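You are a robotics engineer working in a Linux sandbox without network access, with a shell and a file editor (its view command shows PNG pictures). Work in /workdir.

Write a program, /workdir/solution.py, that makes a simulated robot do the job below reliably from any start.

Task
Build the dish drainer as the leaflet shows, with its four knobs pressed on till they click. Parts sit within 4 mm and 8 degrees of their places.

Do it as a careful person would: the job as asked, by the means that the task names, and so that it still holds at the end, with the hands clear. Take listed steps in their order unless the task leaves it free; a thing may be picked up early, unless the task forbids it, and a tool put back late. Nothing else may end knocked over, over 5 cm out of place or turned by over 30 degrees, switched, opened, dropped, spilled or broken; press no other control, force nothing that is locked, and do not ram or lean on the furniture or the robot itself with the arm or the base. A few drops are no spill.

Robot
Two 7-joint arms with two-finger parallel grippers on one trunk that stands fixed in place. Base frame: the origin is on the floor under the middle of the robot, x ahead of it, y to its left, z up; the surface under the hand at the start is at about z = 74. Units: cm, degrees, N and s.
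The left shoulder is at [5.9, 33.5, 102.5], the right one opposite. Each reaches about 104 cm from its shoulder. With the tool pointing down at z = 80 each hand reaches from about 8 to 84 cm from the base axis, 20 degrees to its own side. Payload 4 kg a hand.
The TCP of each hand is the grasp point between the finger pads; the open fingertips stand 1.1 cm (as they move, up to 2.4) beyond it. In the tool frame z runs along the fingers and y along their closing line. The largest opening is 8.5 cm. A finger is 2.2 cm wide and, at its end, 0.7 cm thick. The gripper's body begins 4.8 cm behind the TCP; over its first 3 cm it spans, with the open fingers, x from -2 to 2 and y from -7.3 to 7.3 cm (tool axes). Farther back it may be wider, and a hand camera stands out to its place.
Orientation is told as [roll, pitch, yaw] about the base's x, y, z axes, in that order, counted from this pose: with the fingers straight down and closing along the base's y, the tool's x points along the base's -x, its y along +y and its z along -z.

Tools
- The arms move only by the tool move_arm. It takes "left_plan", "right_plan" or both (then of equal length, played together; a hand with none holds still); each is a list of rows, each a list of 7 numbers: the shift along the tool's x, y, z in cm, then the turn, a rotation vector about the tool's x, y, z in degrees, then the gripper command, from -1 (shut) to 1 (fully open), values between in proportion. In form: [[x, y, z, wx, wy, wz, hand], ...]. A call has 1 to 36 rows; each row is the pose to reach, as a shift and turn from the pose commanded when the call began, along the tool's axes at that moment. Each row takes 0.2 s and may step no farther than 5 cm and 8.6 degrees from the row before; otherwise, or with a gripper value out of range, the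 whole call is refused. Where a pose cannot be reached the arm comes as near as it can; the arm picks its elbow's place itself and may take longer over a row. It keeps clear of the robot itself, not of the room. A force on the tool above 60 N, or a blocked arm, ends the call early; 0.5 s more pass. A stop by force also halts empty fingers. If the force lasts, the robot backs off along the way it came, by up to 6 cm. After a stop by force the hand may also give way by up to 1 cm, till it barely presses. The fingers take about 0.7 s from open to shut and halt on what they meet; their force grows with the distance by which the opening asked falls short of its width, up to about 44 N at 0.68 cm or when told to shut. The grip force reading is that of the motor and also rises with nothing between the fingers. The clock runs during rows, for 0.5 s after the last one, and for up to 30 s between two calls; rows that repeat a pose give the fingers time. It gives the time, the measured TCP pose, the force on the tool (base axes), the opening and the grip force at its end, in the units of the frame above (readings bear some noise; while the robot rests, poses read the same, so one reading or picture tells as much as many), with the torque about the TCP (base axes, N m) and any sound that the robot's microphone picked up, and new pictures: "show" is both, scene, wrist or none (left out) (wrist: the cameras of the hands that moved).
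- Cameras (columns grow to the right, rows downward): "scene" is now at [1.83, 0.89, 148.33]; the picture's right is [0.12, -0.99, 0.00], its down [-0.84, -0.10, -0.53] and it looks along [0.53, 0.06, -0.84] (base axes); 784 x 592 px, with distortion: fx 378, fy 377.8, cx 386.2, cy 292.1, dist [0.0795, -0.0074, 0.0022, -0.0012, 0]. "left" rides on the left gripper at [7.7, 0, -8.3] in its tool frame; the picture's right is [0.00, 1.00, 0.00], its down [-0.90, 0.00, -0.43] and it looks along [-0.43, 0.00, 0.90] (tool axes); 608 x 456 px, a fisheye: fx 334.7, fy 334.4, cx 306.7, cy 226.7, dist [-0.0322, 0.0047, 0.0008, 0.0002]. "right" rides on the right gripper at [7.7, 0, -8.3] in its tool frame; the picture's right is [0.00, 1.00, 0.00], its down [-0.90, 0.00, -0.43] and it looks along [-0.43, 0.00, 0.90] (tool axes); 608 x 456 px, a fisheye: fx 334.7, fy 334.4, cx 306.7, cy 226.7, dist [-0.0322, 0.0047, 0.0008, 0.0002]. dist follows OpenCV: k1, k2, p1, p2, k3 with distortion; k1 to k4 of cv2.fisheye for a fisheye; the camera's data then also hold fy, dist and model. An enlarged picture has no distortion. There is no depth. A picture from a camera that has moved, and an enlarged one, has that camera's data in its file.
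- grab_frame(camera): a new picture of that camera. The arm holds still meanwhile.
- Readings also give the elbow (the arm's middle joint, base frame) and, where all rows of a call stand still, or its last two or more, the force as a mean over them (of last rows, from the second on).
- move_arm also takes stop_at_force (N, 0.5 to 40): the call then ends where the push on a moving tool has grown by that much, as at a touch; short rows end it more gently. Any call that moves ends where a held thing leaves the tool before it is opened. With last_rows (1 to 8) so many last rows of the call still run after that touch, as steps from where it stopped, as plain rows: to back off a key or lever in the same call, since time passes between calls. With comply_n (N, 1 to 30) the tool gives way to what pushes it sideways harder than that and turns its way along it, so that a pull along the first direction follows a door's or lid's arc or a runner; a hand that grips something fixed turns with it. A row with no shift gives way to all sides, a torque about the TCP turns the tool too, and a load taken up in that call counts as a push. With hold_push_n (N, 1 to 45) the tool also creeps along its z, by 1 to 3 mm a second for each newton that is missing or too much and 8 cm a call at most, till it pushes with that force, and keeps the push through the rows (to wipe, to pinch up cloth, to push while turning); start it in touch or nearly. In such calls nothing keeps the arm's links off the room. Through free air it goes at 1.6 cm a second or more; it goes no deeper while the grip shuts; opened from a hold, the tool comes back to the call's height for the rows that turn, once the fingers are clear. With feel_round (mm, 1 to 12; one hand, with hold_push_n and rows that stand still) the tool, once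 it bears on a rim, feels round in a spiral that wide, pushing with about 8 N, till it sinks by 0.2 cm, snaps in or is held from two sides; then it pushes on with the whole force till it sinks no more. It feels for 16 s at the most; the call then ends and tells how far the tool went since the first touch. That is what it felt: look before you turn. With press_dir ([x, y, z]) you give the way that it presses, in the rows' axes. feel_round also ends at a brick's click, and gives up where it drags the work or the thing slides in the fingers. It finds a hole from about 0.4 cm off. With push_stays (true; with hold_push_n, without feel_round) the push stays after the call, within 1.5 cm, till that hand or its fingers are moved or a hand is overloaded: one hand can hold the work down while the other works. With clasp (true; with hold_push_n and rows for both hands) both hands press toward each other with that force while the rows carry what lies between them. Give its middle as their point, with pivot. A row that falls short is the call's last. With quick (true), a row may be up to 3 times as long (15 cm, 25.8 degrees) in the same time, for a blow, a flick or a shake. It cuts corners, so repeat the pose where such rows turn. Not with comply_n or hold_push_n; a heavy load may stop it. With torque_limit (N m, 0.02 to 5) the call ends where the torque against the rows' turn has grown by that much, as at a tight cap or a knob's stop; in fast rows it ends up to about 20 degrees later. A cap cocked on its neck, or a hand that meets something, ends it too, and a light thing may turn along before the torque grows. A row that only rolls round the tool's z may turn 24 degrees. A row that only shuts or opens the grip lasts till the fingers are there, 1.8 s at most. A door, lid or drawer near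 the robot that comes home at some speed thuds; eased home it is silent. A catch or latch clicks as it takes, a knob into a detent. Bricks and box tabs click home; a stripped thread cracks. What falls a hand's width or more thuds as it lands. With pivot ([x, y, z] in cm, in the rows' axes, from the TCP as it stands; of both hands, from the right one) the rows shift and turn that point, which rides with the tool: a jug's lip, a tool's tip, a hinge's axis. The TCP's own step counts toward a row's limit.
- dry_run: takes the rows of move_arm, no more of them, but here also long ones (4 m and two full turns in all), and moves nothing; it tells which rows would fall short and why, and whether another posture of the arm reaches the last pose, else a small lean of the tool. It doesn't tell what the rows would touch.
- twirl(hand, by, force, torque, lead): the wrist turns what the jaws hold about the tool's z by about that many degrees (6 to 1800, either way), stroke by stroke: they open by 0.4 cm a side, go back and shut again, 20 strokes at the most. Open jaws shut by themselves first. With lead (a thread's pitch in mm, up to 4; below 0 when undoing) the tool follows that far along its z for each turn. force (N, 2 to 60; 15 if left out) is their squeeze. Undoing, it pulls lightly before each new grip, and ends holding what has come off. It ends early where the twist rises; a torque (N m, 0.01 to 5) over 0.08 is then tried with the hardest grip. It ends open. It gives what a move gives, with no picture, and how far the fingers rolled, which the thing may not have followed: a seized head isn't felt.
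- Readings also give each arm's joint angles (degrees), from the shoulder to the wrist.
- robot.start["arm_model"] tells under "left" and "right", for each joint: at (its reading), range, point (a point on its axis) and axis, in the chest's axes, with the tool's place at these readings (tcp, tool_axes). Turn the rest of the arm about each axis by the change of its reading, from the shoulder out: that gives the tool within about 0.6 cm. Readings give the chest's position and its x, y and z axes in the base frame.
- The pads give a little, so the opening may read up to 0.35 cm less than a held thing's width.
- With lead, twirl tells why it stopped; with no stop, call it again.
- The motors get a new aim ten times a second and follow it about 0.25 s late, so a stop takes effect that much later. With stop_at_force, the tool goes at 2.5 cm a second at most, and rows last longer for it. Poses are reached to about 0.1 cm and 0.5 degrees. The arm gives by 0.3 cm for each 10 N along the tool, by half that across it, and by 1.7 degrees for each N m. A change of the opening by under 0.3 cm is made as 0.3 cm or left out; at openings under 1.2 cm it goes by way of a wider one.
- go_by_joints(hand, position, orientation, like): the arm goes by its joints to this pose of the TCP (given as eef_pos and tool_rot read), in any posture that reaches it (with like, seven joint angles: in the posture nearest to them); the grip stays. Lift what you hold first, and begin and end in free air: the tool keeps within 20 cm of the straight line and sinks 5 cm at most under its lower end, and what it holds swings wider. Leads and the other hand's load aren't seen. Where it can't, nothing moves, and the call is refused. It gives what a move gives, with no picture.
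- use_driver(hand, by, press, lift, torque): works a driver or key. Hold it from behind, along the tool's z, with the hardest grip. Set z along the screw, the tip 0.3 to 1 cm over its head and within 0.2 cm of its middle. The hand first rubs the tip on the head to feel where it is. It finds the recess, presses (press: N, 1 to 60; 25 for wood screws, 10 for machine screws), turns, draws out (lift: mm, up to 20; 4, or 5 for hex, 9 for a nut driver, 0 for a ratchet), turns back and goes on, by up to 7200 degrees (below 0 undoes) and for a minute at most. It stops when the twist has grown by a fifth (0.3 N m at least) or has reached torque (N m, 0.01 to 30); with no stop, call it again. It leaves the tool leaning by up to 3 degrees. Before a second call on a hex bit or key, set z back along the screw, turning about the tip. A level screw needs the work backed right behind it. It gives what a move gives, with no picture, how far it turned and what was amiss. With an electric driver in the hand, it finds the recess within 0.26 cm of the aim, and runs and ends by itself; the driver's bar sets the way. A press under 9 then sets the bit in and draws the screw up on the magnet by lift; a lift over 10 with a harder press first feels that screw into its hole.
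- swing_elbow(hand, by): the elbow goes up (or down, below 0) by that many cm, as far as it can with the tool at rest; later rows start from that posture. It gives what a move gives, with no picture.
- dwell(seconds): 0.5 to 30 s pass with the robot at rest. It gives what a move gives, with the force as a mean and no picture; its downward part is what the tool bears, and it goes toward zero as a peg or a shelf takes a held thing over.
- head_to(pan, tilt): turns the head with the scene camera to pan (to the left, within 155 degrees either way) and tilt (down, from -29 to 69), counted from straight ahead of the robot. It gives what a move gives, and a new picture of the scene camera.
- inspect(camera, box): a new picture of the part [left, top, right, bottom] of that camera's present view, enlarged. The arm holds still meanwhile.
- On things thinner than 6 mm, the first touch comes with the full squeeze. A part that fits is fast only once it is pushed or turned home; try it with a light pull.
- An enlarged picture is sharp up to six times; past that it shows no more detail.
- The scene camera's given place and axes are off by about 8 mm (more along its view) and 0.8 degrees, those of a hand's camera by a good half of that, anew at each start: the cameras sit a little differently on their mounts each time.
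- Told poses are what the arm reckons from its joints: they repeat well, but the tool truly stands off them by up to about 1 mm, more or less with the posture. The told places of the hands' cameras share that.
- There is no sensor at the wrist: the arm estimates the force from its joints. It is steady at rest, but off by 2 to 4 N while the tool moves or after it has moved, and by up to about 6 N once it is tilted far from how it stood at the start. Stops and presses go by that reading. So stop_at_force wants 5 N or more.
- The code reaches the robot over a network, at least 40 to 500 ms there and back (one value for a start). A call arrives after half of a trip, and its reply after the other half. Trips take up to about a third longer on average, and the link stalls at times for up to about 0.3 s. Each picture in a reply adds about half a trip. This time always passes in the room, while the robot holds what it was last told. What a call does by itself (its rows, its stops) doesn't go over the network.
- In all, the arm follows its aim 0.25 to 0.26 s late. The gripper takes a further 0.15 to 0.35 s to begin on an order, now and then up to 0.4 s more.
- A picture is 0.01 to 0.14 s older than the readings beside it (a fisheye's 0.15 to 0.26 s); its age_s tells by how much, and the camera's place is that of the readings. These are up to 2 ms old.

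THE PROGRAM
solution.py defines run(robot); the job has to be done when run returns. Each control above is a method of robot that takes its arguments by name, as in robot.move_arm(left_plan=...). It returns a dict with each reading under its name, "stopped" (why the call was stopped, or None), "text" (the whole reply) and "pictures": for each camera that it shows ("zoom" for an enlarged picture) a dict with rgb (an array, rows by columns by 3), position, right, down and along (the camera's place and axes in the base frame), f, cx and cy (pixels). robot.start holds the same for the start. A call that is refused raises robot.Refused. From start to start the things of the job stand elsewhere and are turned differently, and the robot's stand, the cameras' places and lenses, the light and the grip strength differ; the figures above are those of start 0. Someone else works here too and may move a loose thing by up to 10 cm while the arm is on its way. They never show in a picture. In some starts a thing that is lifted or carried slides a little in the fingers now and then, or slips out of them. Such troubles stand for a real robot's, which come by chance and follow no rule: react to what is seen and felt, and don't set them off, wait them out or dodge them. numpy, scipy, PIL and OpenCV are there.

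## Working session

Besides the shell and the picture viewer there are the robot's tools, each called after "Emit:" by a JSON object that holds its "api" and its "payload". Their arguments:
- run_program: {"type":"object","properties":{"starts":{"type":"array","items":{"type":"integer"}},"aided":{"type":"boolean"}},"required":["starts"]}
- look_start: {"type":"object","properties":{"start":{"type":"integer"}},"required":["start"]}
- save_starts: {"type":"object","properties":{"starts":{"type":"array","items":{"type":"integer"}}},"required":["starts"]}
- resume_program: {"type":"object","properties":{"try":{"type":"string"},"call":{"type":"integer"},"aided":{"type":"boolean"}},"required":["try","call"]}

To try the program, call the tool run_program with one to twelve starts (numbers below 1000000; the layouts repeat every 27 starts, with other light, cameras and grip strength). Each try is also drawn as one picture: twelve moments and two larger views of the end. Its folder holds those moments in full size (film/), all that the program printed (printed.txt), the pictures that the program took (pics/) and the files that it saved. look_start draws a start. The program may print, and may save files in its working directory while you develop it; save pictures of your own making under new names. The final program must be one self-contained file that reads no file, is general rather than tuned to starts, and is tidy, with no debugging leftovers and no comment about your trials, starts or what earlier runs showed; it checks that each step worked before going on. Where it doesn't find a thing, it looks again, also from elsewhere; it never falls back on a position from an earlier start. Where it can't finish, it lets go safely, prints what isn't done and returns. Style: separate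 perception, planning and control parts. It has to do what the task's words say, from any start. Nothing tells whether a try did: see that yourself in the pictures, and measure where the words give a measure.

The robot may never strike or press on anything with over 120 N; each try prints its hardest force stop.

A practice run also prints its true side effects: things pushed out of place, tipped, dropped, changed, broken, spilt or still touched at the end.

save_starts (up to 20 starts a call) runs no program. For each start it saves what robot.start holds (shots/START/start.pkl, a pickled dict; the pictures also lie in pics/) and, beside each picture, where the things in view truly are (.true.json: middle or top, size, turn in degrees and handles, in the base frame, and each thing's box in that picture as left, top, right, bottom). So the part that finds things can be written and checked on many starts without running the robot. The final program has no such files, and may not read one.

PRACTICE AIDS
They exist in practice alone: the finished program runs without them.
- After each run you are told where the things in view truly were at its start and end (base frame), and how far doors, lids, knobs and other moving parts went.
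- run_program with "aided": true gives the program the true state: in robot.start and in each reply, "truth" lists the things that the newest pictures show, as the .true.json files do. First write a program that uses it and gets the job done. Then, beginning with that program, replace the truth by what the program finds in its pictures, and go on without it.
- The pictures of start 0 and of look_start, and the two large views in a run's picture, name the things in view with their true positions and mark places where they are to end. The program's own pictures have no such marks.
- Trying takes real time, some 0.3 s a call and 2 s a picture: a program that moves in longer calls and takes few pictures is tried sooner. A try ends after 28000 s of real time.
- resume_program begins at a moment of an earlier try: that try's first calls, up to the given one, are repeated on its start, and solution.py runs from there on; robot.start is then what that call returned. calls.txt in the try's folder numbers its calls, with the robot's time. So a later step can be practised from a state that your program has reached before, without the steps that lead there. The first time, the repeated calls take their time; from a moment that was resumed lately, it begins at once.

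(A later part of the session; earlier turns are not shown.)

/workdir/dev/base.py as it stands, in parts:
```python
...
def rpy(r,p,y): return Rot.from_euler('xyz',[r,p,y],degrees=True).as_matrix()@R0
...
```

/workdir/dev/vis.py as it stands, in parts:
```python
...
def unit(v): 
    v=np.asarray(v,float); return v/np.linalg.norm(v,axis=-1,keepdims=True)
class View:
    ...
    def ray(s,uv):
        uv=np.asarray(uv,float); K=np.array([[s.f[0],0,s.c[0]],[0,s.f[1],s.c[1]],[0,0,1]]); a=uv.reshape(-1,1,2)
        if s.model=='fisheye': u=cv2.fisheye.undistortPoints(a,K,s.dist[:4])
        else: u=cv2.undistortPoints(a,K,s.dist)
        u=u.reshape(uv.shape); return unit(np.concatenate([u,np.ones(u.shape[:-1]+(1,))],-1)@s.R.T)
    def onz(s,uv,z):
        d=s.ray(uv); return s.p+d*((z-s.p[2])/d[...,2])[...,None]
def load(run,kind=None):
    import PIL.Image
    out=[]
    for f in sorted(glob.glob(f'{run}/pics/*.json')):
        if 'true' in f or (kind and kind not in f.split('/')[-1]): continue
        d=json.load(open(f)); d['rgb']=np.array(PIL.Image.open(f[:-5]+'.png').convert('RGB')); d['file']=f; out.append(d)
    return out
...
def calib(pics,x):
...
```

Emit:
{"api": "resume_program", "payload": {"try": "runs/007_start0", "call": 69, "aided": true}}

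```text
start 0: the program ran to its end; ended at 385 s after 136 calls; force stops 0; side effects: none; picture: runs/009_start0/film.png
truly, at the start (base frame, cm): drip board middle [55.0, 9.8, 75.9], turned -92.0 degrees; plate hoop middle [46.1, 50.4, 79.3], turned -91.0 degrees; plate hoop middle [46.1, 45.9, 79.3], turned -91.0 degrees; plate hoop middle [46.0, 41.4, 79.3], turned -91.0 degrees; plate hoop middle [46.0, 36.9, 79.3], turned -91.0 degrees; plate hoop middle [45.9, 32.4, 79.3], turned -91.0 degrees; cutlery cup middle [62.3, 45.8, 79.4], turned 126.0 degrees; cutlery cup middle [70.9, 34.7, 76.8], turned -82.0 degrees; corner post middle [44.4, -13.5, 80.2], turned -90.0 degrees; corner post middle [51.4, -13.5, 80.2], turned -90.0 degrees; corner post middle [58.4, -13.5, 80.2], turned -90.0 degrees; corner post middle [65.4, -13.5, 80.2], turned -90.0 degrees; side rail middle [54.9, -26.0, 76.5], turned 0.0 degrees; side rail middle [54.9, -31.8, 76.5], turned 0.0 degrees; post knob middle [57.6, -36.9, 75.1], turned -11.0 degrees; post knob middle [37.5, -20.7, 75.1], turned 79.0 degrees
truly, at the end (base frame, cm): drip board middle [55.0, 9.8, 75.9], turned -92.0 degrees; plate hoop middle [55.4, 21.7, 79.7], turned -92.0 degrees; plate hoop middle [55.4, 18.5, 79.7], turned -92.0 degrees; plate hoop middle [55.2, 15.3, 79.7], turned -92.0 degrees; plate hoop middle [55.1, 12.1, 79.7], turned -92.0 degrees; plate hoop middle [55.0, 8.8, 79.7], turned -92.0 degrees; cutlery cup middle [58.2, 1.4, 79.8], turned 123.0 degrees; cutlery cup middle [70.9, 34.7, 76.8], turned -82.0 degrees; corner post middle [64.6, 23.3, 80.6], turned -92.0 degrees; corner post middle [46.3, 24.2, 80.6], turned -88.0 degrees; corner post middle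 [63.7, -4.2, 80.6], turned -92.0 degrees; corner post middle [45.3, -3.7, 80.6], turned -94.0 degrees; side rail middle [64.2, 9.6, 83.9], turned -92.0 degrees; side rail middle [45.8, 10.7, 85.0], turned -92.0 degrees; post knob middle [57.6, -36.9, 75.1], turned -11.0 degrees; post knob middle [37.5, -20.7, 75.1], turned 79.0 degrees
 [63.64, -4.22, 92.98] [0.0, -0.2, -1.9] F [0.1, 0.3, 0.5] w 2.21 43.6 
110 r aim [63.57 -4.18 89.2 ] got [63.59, -4.21, 89.27] [0.2, -0.2, -1.9] F [-0.7, 1.2, 1.3] w 2.21 43.7 
111 r aim [63.57 -4.18 89.2 ] got [63.55, -4.08, 89.21] [-0.4, 0.2, -2.4] F [0.2, 0.7, 0.9] w 2.21 43.6 
113 r aim [63.57 -4.18 86.8 ] got [63.61, -4.2, 87.28] [0.2, -0.4, -1.8] F [0.6, 0.1, 7.9] w 2.21 43.7 
114 r aim None got [63.68, -4.14, 87.24] [0.3, -0.5, -1.8] F [0.3, -0.1, 12.1] w 2.21 44.1 
115 r aim None got [63.97, -4.13, 87.1] [0.5, -1.2, -2.0] F [-1.2, -1.2, 29.9] w 2.21 43.7 ['heard: snap']
116 r aim None got [63.87, -4.19, 87.15] [0.5, -1.1, -2.0] F [0.8, 0.7, 0.6] w 4.0 0.1 
117 r aim [63.87 -4.19 95.15] got [63.65, -4.18, 92.93] [0.4, -0.2, -2.0] F [0.5, -0.8, -0.1] w 4.0 0.0 
KNOB
118 r aim [63.65 -4.18 99.  ] got [63.68, -4.18, 98.93] [0.3, -0.2, -2.0] F [0.0, 0.1, 0.2] w 4.0 0.1 
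119 r aim [ 75.08 -20.26  99.  ] got [72.11, -16.12, 98.88] [0.1, 0.0, -0.5] F [0.3, 0.3, 1.6] w 4.0 0.0 ['right hand out of reach, approached as far as the arm can: row 6 (row 6: joint 4 at its en']
120 r aim [ 75.08 -20.26  79.8 ] got [75.24, -20.27, 79.87] [-0.1, 0.0, 0.0] F [-0.7, 0.3, 1.3] w 4.0 0.2 
121 r aim [ 75.08 -20.26  76.8 ] got [75.01, -20.29, 76.75] [-0.1, 0.0, 0.0] F [-0.3, 0.6, 1.9] w 4.0 0.0 
122 r aim None got [75.02, -20.27, 76.8] [-0.1, 0.0, 0.5] F [-0.3, 0.6, 1.7] w 2.16 44.0 
123 r aim [ 75.08 -20.26  93.  ] got [74.99, -20.27, 92.96] [-0.1, -0.2, 0.0] F [1.6, 0.3, 0.3] w 2.16 44.4 
125 r aim [45.28 -3.54 93.  ] got [45.37, -3.48, 93.15] [0.4, 0.2, -2.2] F [0.6, -0.2, 0.2] w 2.16 43.6 
126 r aim [45.28 -3.54 89.2 ] got [45.32, -3.43, 89.43] [-0.2, -0.1, -2.2] F [-0.1, -0.1, 6.7] w 2.16 43.5 
127 r aim [45.28 -3.54 89.2 ] got [45.32, -3.47, 89.42] [-0.2, -0.2, -1.7] F [-0.3, 0.0, 8.9] w 2.16 44.0 
129 r aim [45.28 -3.54 86.8 ] got [45.33, -3.52, 89.43] [-0.2, -0.1, -1.7] F [0.6, 0.8, 4.5] w 2.16 43.3 ['stopped in row 3 (right hand): the force on the tool changed by as much as was asked; the ']
130 r aim None got [45.33, -3.45, 89.35] [-0.1, -0.4, -1.6] F [0.7, 0.3, 13.2] w 2.16 44.1 
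131 r aim None got [45.59, -3.29, 89.22] [0.0, -1.1, -1.7] F [0.5, -1.2, 30.2] w 2.21 43.4 
132 r aim None got [45.59, -3.23, 89.35] [0.0, -1.1, -1.6] F [0.3, 0.6, -0.1] w 3.95 0.2 
133 r aim [45.59 -3.23 97.35] got [45.39, -3.61, 95.61] [-0.1, -0.1, -1.6] F [0.0, 0.0, 0.3] w 3.95 0.2 
134 r aim [ 45 -35 105] got [44.92, -35.03, 104.91] [0.5, -0.1, -2.0] F [0.0, 0.9, -0.1] w 3.95 0.2
```

```bash
cd /workdir; grep -A1 -E "^[A-Z]|stopped|click|sound|reach|None" runs/009_start0/printed.txt | grep -E "^[A-Z]|stopped|click|sound|reach|None" | sed 's/aim.*got//; s/the force on the tool.*/TOUCH/' | cut -c1-230; cd dev; python3 -c "
from vis import *
L=load('../runs/009_start0','zoom'); print(len(L))
f=lambda i: cv2.resize(L[i]['rgb'][...,::-1],(380,380))
cv2.imwrite('o.png',np.vstack([np.hstack([f(0),f(2),f(10),f(14)]),np.hstack([f(3),f(11),f(15),f(18)])]))
"
```

```text
CUP
5 l  [62.23, 45.97, 82.58] [0.1, -0.1, 0.0] F [0.4, -0.3, 0.9] w 5.51 43.1 
12 l  [58.14, 1.4, 82.99] [-0.1, -0.1, -1.8] F [1.2, 0.3, 1.2] w 5.51 43.7 ['stopped in row 8 (left hand): TOUCH
13 l  [58.14, 1.4, 82.99] [-0.1, -0.1, -1.8] F [1.0, 0.1, 0.8] w 7.2 0.1 
POST
19 l  [44.34, -13.49, 83.0] [-0.1, 0.1, -0.1] F [1.2, -0.5, 0.1] w 1.61 43.8 
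27 l  [64.58, 23.26, 83.41] [-0.1, 0.2, -2.0] F [0.0, -1.7, 0.5] w 3.51 0.0 
POST off
33 l  [51.36, -13.53, 83.03] [0.1, 0.0, 0.0] F [1.5, -0.8, 0.8] w 1.61 43.9 
40 l  [46.23, 24.02, 83.43] [-0.6, -0.4, -2.1] F [0.4, -2.6, 0.1] w 1.61 43.9 ['stopped in row 12 (left hand): TOUCH
41 l  [46.12, 24.11, 83.45] [-0.2, 0.2, -2.1] F [-0.5, 0.4, 0.2] w 3.51 0.0 
POST
48 r  [58.36, -13.45, 83.05] [-0.3, -0.1, 0.1] F [0.9, -0.2, 1.7] w 1.61 43.4 
56 r  [63.6, -4.2, 83.41] [0.0, 0.0, -1.9] F [0.2, -0.6, 0.8] w 3.51 0.1 
POST off
62 r  [65.36, -13.41, 83.04] [-0.1, -0.1, 0.3] F [0.4, 0.4, 1.5] w 1.61 43.6 
69 r  [45.32, -3.51, 85.43] [-0.1, -0.1, -1.9] F [-0.8, 0.0, 2.8] w 1.61 44.1 ['stopped in row 6 (right hand): TOUCH
70 r  [45.38, -3.49, 83.46] [-1.1, 0.5, -1.9] F [0.2, -1.4, 1.8] w 1.61 43.5 ['the right tool went since the first touch: [0.03, 0.02, -1.95]', 'stopped in row 4 (right hand): it sank and bears again, or is held from two sides; th
71 r  [45.38, -3.49, 83.46] [-1.1, 0.5, -1.9] F [0.6, -0.9, 0.9] w 3.51 0.1 
RAIL
77 r  [57.89, -25.8, 78.27] [-0.1, -0.2, 0.1] F [0.6, 0.1, 1.5] w 2.39 44.3 
85 r  [63.93, 6.57, 85.61] [0.2, -0.3, -92.3] F [-0.3, 0.4, 1.0] w 3.95 0.0 
RAIL
87 r  [63.88, 6.52, 93.62] [0.0, -0.2, -92.0] F [1.0, -0.2, -0.1] w 3.95 0.0 ['right hand out of reach, approached as far as the arm can: row 1 (row 1: joint 4 at its en']
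91 r  [54.91, -31.74, 78.26] [-0.2, 0.1, 0.2] F [0.1, 0.5, 1.5] w 2.39 43.8 
98 r  [45.78, 10.38, 86.7] [0.0, -0.1, -91.9] F [0.4, 0.3, 0.6] w 2.39 43.9 ['stopped in row 11 (right hand): TOUCH
99 r  [45.94, 10.38, 86.69] [0.0, 0.1, -93.0] F [-0.9, 0.1, 9.2] w 2.39 43.6 ['the right tool went since the first touch: [0.08, -0.03, 0.0]']
100 r  [45.94, 10.37, 86.71] [0.1, 0.1, -93.0] F [-0.3, 0.1, 0.5] w 3.95 0.0 
KNOB
106 r  [58.42, -19.54, 77.97] [-0.1, -0.1, 0.2] F [0.9, -0.9, 1.2] w 2.21 44.3 
114 r  [63.68, -4.14, 87.24] [0.3, -0.5, -1.8] F [0.3, -0.1, 12.1] w 2.21 44.1 
115 r  [63.97, -4.13, 87.1] [0.5, -1.2, -2.0] F [-1.2, -1.2, 29.9] w 2.21 43.7 ['heard: snap']
116 r  [63.87, -4.19, 87.15] [0.5, -1.1, -2.0] F [0.8, 0.7, 0.6] w 4.0 0.1 
KNOB
119 r  [72.11, -16.12, 98.88] [0.1, 0.0, -0.5] F [0.3, 0.3, 1.6] w 4.0 0.0 ['right hand out of reach, approached as far as the arm can: row 6 (row 6: joint 4 at its en']
122 r  [75.02, -20.27, 76.8] [-0.1, 0.0, 0.5] F [-0.3, 0.6, 1.7] w 2.16 44.0 
129 r  [45.33, -3.52, 89.43] [-0.2, -0.1, -1.7] F [0.6, 0.8, 4.5] w 2.16 43.3 ['stopped in row 3 (right hand): TOUCH
130 r  [45.33, -3.45, 89.35] [-0.1, -0.4, -1.6] F [0.7, 0.3, 13.2] w 2.16 44.1 
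131 r  [45.59, -3.29, 89.22] [0.0, -1.1, -1.7] F [0.5, -1.2, 30.2] w 2.21 43.4 
132 r  [45.59, -3.23, 89.35] [0.0, -1.1, -1.6] F [0.3, 0.6, -0.1] w 3.95 0.2 
19
```

View /workdir/dev/o.png

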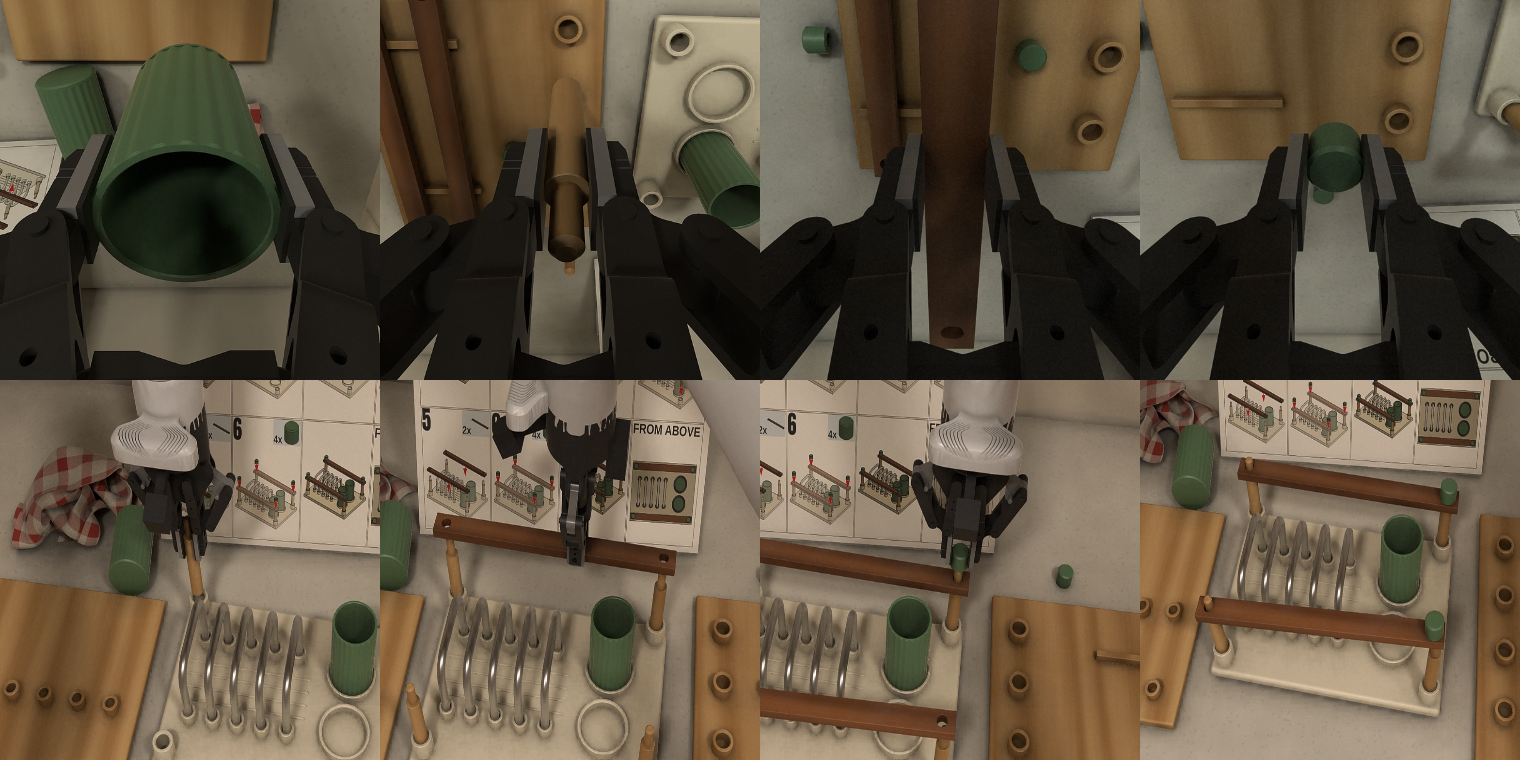

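```bash
cd /workdir
cd dev; cat > t9.py <<'E'
from vis import *
from base import rpy
import pickle
for run in ('005_start0',):
    L=pickle.load(open(f'../runs/{run}/log.pkl','rb'))
    for r in L:
        if 'left' in r['pictures']:
            v=View(r['pictures']['left']); R=rpy(*r['left_tool_rot']); print((R.T@(v.p-r['left_eef_pos'])).round(2),Rot.from_matrix(R.T@v.R).as_rotvec(degrees=True).round(2))
for s in (0,1,2,3):
    r=pickle.load(open(f'../shots/{s}/start.pkl','rb'))
    for h in ('left','right'):
        v=View(r['pictures'][h]); R=rpy(*r[h+'_tool_rot']); print(s,h,(R.T@(v.p-r[h+'_eef_pos'])).round(2),Rot.from_matrix(R.T@v.R).as_rotvec(degrees=True).round(2),v.f,v.c)
    print(r['pictures']['scene']['f'],r['pictures']['scene']['rgb'].shape)
L=pickle.load(open('../runs/009_start0/log.pkl','rb'))
print({k:v for k,v in L[114].items() if not k.startswith(('left','truth','text'))})
print({k:v for k,v in L[69].items() if not k.startswith(('left_','right_','truth','text'))})
ml=np.array([.114,.073,.485,.104,.038,.461])
# leaflet corners from scene zoom + hand view
v=View(load('../runs/004_start0','zoom')[0])
a,b=v.onz(np.array([[37,532.],[644,564]]),74.1); print(a,b,np.linalg.norm(a-b))
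u=unit(b-a)
for lean in (10,15,20,25):
    n=np.cross([0,0,1],u); up=np.array([0,0,1.])*np.cos(np.radians(lean))+n*np.sin(np.radians(lean)); N=np.cross(u,up); o=[]
    for q in [(9,38),(708,64),(27,96),(686,121),(49,523),(632,553),(40,324),(190,102),(353,108),(519,115)]:
        d=v.ray(np.array(q,float)); P=v.p+d*((a-v.p)@N/(d@N))-a; o.append((round(P@u,1),round(P@up,1)))
    print(lean,np.array(o).tolist())
E
python3 t9.py
```

```text
[ 7.79  0.03 -8.39] [-19.9  -19.98  88.33]
[ 7.77  0.04 -8.34] [-19.85 -19.97  88.36]
[ 7.79 -0.07 -8.35] [-19.98 -20.04  88.24]
[ 7.75 -0.11 -8.38] [-20.   -20.02  88.29]
[ 7.75 -0.1  -8.39] [-20.03 -20.07  88.2 ]
[ 7.8   0.02 -8.36] [-19.83 -20.02  88.29]
[ 7.82  0.02 -8.31] [-19.89 -20.06  88.26]
0 left [ 7.78  0.05 -8.35] [-19.9  -19.99  88.34] [334.7 334.4] [306.7 226.7]
0 right [ 7.67  0.1  -8.2 ] [-19.85 -20.05  88.27] [334.7 334.4] [306.7 226.7]
378.0 (592, 784, 3)
1 left [ 7.64  0.11 -8.38] [-20.   -19.94  88.27] [334.7 334.4] [306.7 226.7]
1 right [ 7.6  -0.02 -8.2 ] [-20.   -19.98  88.33] [334.7 334.4] [306.7 226.7]
277.9 (592, 784, 3)
2 left [ 7.82  0.   -8.34] [-19.97 -20.07  88.26] [334.7 334.4] [306.7 226.7]
2 right [ 7.73  0.1  -8.22] [-19.94 -20.09  88.28] [334.7 334.4] [306.7 226.7]
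372.2 (592, 784, 3)
3 left [ 7.67  0.08 -8.34] [-20.01 -20.04  88.37] [334.7 334.4] [306.7 226.7]
3 right [ 7.64 -0.03 -8.24] [-20.02 -20.05  88.36] [334.7 334.4] [306.7 226.7]
307.2 (592, 784, 3)
{'stopped': None, 'time': 347.0, 'right_eef_pos': [63.97, -4.13, 87.1], 'right_tool_rot': [0.5, -1.2, -2.0], 'right_wrist_force': [-1.2, -1.2, 29.9], 'right_mean force': [-1.13, -1.1, 26.83], 'right_wrist_torque': [-0.19, 0.04, 0.14], 'right_grip_width': 2.21, 'right_grasp_force': 43.7, 'right_joint angles': [13.9, 58.3, -34.6, 52.1, 30.2, 75.5, 136.6], 'right_elbow': [40.71, -25.1, 124.89], "right joints allow a turn about the tool's z of": [350.0, -40.0], 'chest position': [-0.07, 0.0, 102.48], 'chest axes': [[1.0, 0.0, 0.0006], [0.0, 1.0, 0.0], [-0.0006, 0.0, 1.0]], 'head pan, tilt': [6.8, 57.7], 'heard': 'snap', 'pictures': {}}
{'stopped': 'stopped in row 4 (right hand): it sank and bears again, or is held from two sides; the commanded pose is now the measured one', 'time': 247.2, "right joints allow a turn about the tool's z of": [360.0, -80.0], 'the right tool went since the first touch': [0.03, 0.02, -1.95], 'chest position': [-0.0, 0.01, 102.48], 'chest axes': [[1.0, 0.0, 0.0], [0.0, 1.0, 0.0], [0.0, 0.0, 1.0]], 'head pan, tilt': [6.8, 57.7], 'stopped in row 4 (right hand)': 'it sank and bears again, or is held from two sides; the commanded pose is now the measured one', 'pictures': {}}
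[74.75528629 30.62216638 74.1       ] [ 76.70950006 -11.12221976  74.1       ] 41.79010320497048
10 [[2.8, 31.4], [40.0, 31.5], [3.4, 28.5], [39.4, 28.6], [0.9, 0.8], [40.8, 0.8], [2.3, 15.2], [12.4, 28.5], [21.3, 28.6], [30.4, 28.6]]
15 [[2.1, 30.6], [40.4, 30.7], [2.7, 27.7], [39.7, 27.8], [0.9, 0.7], [40.9, 0.8], [1.9, 14.6], [12.0, 27.7], [21.2, 27.8], [30.5, 27.8]]
20 [[1.4, 30.1], [40.8, 30.2], [2.1, 27.2], [40.1, 27.3], [0.9, 0.7], [40.9, 0.8], [1.6, 14.2], [11.6, 27.2], [21.1, 27.2], [30.6, 27.2]]
25 [[0.7, 29.8], [41.2, 29.9], [1.5, 26.8], [40.4, 27.0], [0.9, 0.7], [40.9, 0.7], [1.3, 13.8], [11.3, 26.9], [20.9, 26.9], [30.7, 26.9]]
```

```bash
cd /workdir/dev; cat > t10.py <<'E'
from vis import *
from base import rpy
L=pickle.load(open(f'../runs/005_start0/log.pkl','rb'))
M=Rot.from_rotvec([-19.95,-20.02,88.3],degrees=True).as_matrix()
pics=[]
for a,b in zip(L[1::2],L[2::2]):
    v=View(a['pictures']['left']); R=v.R@M.T; off=v.p-(np.array(a['left_eef_pos'])+R@[7.7,0,-8.3]); print(off.round(2), (Rot.from_matrix(R@rpy(*a['left_tool_rot']).T).as_rotvec(degrees=True)).round(2))
    z=dict(b['pictures']['zoom']); z['position']=z['position']-off; pics.append(z)
calib(pics,[54.9,9.8,-92]); calib([b['pictures']['zoom'] for b in L[2::2]],[54.9,9.8,-92])
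L=pickle.load(open(f'../runs/006_start0/log.pkl','rb'))
for a,b in zip(L,L[1:]):
    if 'time' in a and 'zoom' in b['pictures']:
        v=View(b['pictures']['zoom']); R=v.R@M.T
        h=min(('left','right'),key=lambda h:np.linalg.norm(v.p-a[h+'_eef_pos']))
        print(h,a[h+'_eef_pos'],a[h+'_tool_rot'],(v.p-(np.array(a[h+'_eef_pos'])+R@[7.7,0,-8.3])).round(2))
E
python3 t10.py
```

```text
[-0.09  0.03  0.09] [ 0.    0.06 -0.02]
[-0.07  0.03  0.06] [-0.04  0.1  -0.04]
[-0.11  0.02  0.05] [-0.03 -0.02  0.05]
[-0.11  0.    0.08] [-0.02 -0.04  0.01]
[-0.12  0.02  0.07] [-0.12 -0.01  0.05]
[-0.09  0.02  0.08] [-0.08  0.08  0.01]
[-0.11  0.02  0.05] [-0.06  0.    0.05]
0.201 [54.965, 9.771, -92.142, -0.08, 0.095, 0.075, 0.492, 0.08, 0.051, 0.495]
0.201 [54.857, 9.805, -92.113, -0.009, 0.114, 0.073, 0.485, 0.104, 0.038, 0.461]
left [39.13, 41.38, 101.38] [0.0, -0.1, -0.1] [-0.09  0.03  0.06]
left [39.75, 30.59, 98.91] [0.1, -15.1, 60.1] [-0.12  0.05  0.03]
left [46.02, 34.48, 101.33] [0.1, 0.1, 90.0] [-0.09  0.03  0.07]
left [37.3, 35.34, 97.68] [-25.0, -0.1, 89.8] [-0.13  0.05  0.05]
left [54.7, 35.41, 97.65] [25.1, 0.2, 90.0] [-0.13  0.01  0.05]
left [49.52, 45.74, 96.29] [0.1, -20.3, 0.1] [-0.09  0.05  0.06]
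left [64.88, 34.7, 97.55] [0.0, 0.1, 0.0] [-0.1   0.04  0.05]
right [48.08, 9.79, 98.36] [0.0, 0.0, 0.1] [ 0.03  0.08 -0.1 ]
right [52.88, 9.77, 99.26] [0.1, 11.8, -0.1] [ 0.    0.12 -0.12]
right [54.15, 4.64, 99.77] [2.2, 3.9, 58.6] [-0.03  0.09 -0.06]
right [54.13, 4.64, 99.72] [2.2, 3.8, 59.1] [ 0.    0.08 -0.13]
right [49.82, 2.59, 99.41] [-10.8, -0.3, 81.6] [-0.02  0.1  -0.12]
right [47.23, -21.96, 101.18] [0.0, 0.0, -0.4] [ 0.02  0.08 -0.07]
right [41.19, -21.99, 98.45] [-0.1, -15.2, 0.3] [ 0.01  0.11 -0.07]
right [51.09, -27.57, 100.25] [-2.2, -4.1, 64.6] [-0.01  0.13 -0.07]
right [51.08, -27.53, 100.27] [-2.3, -4.0, 64.6] [-0.01  0.09 -0.07]
right [51.07, -27.53, 100.27] [-2.3, -4.0, 64.6] [ 0.02 -0.01 -0.07]
right [54.3, -38.18, 90.25] [0.1, 0.1, 20.3] [ 0.01  0.11 -0.1 ]
right [34.62, -13.36, 95.38] [-0.2, -20.0, -0.3] [ 0.02  0.09 -0.06]
right [41.57, -26.04, 92.56] [0.2, 14.8, 0.3] [-0.    0.12 -0.05]
```

```bash
cd /workdir; ls; ls dev runs; wc -l dev/*.py
```

```text
dev
pics
runs
shots
solution.py
start0
dev:
base.py
kin.py
list.py
m0.png
m1.png
m2.png
m3.png
m4.png
mont.py
o.png
o2.png
t1.py
t10.py
t2.py
t3.py
t4.py
t5.py
t6.py
t7.py
t8.py
t9.py
vis.py

runs:
002_start1
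004_start0
005_start0
006_start0
007_start0
008_start0
009_start0
   43 dev/base.py
   21 dev/kin.py
   10 dev/list.py
    9 dev/mont.py
    5 dev/t1.py
   15 dev/t10.py
   28 dev/t2.py
   54 dev/t3.py
   17 dev/t4.py
   12 dev/t5.py
   22 dev/t6.py
   26 dev/t7.py
   16 dev/t8.py
   26 dev/t9.py
  112 dev/vis.py
  416 total
```

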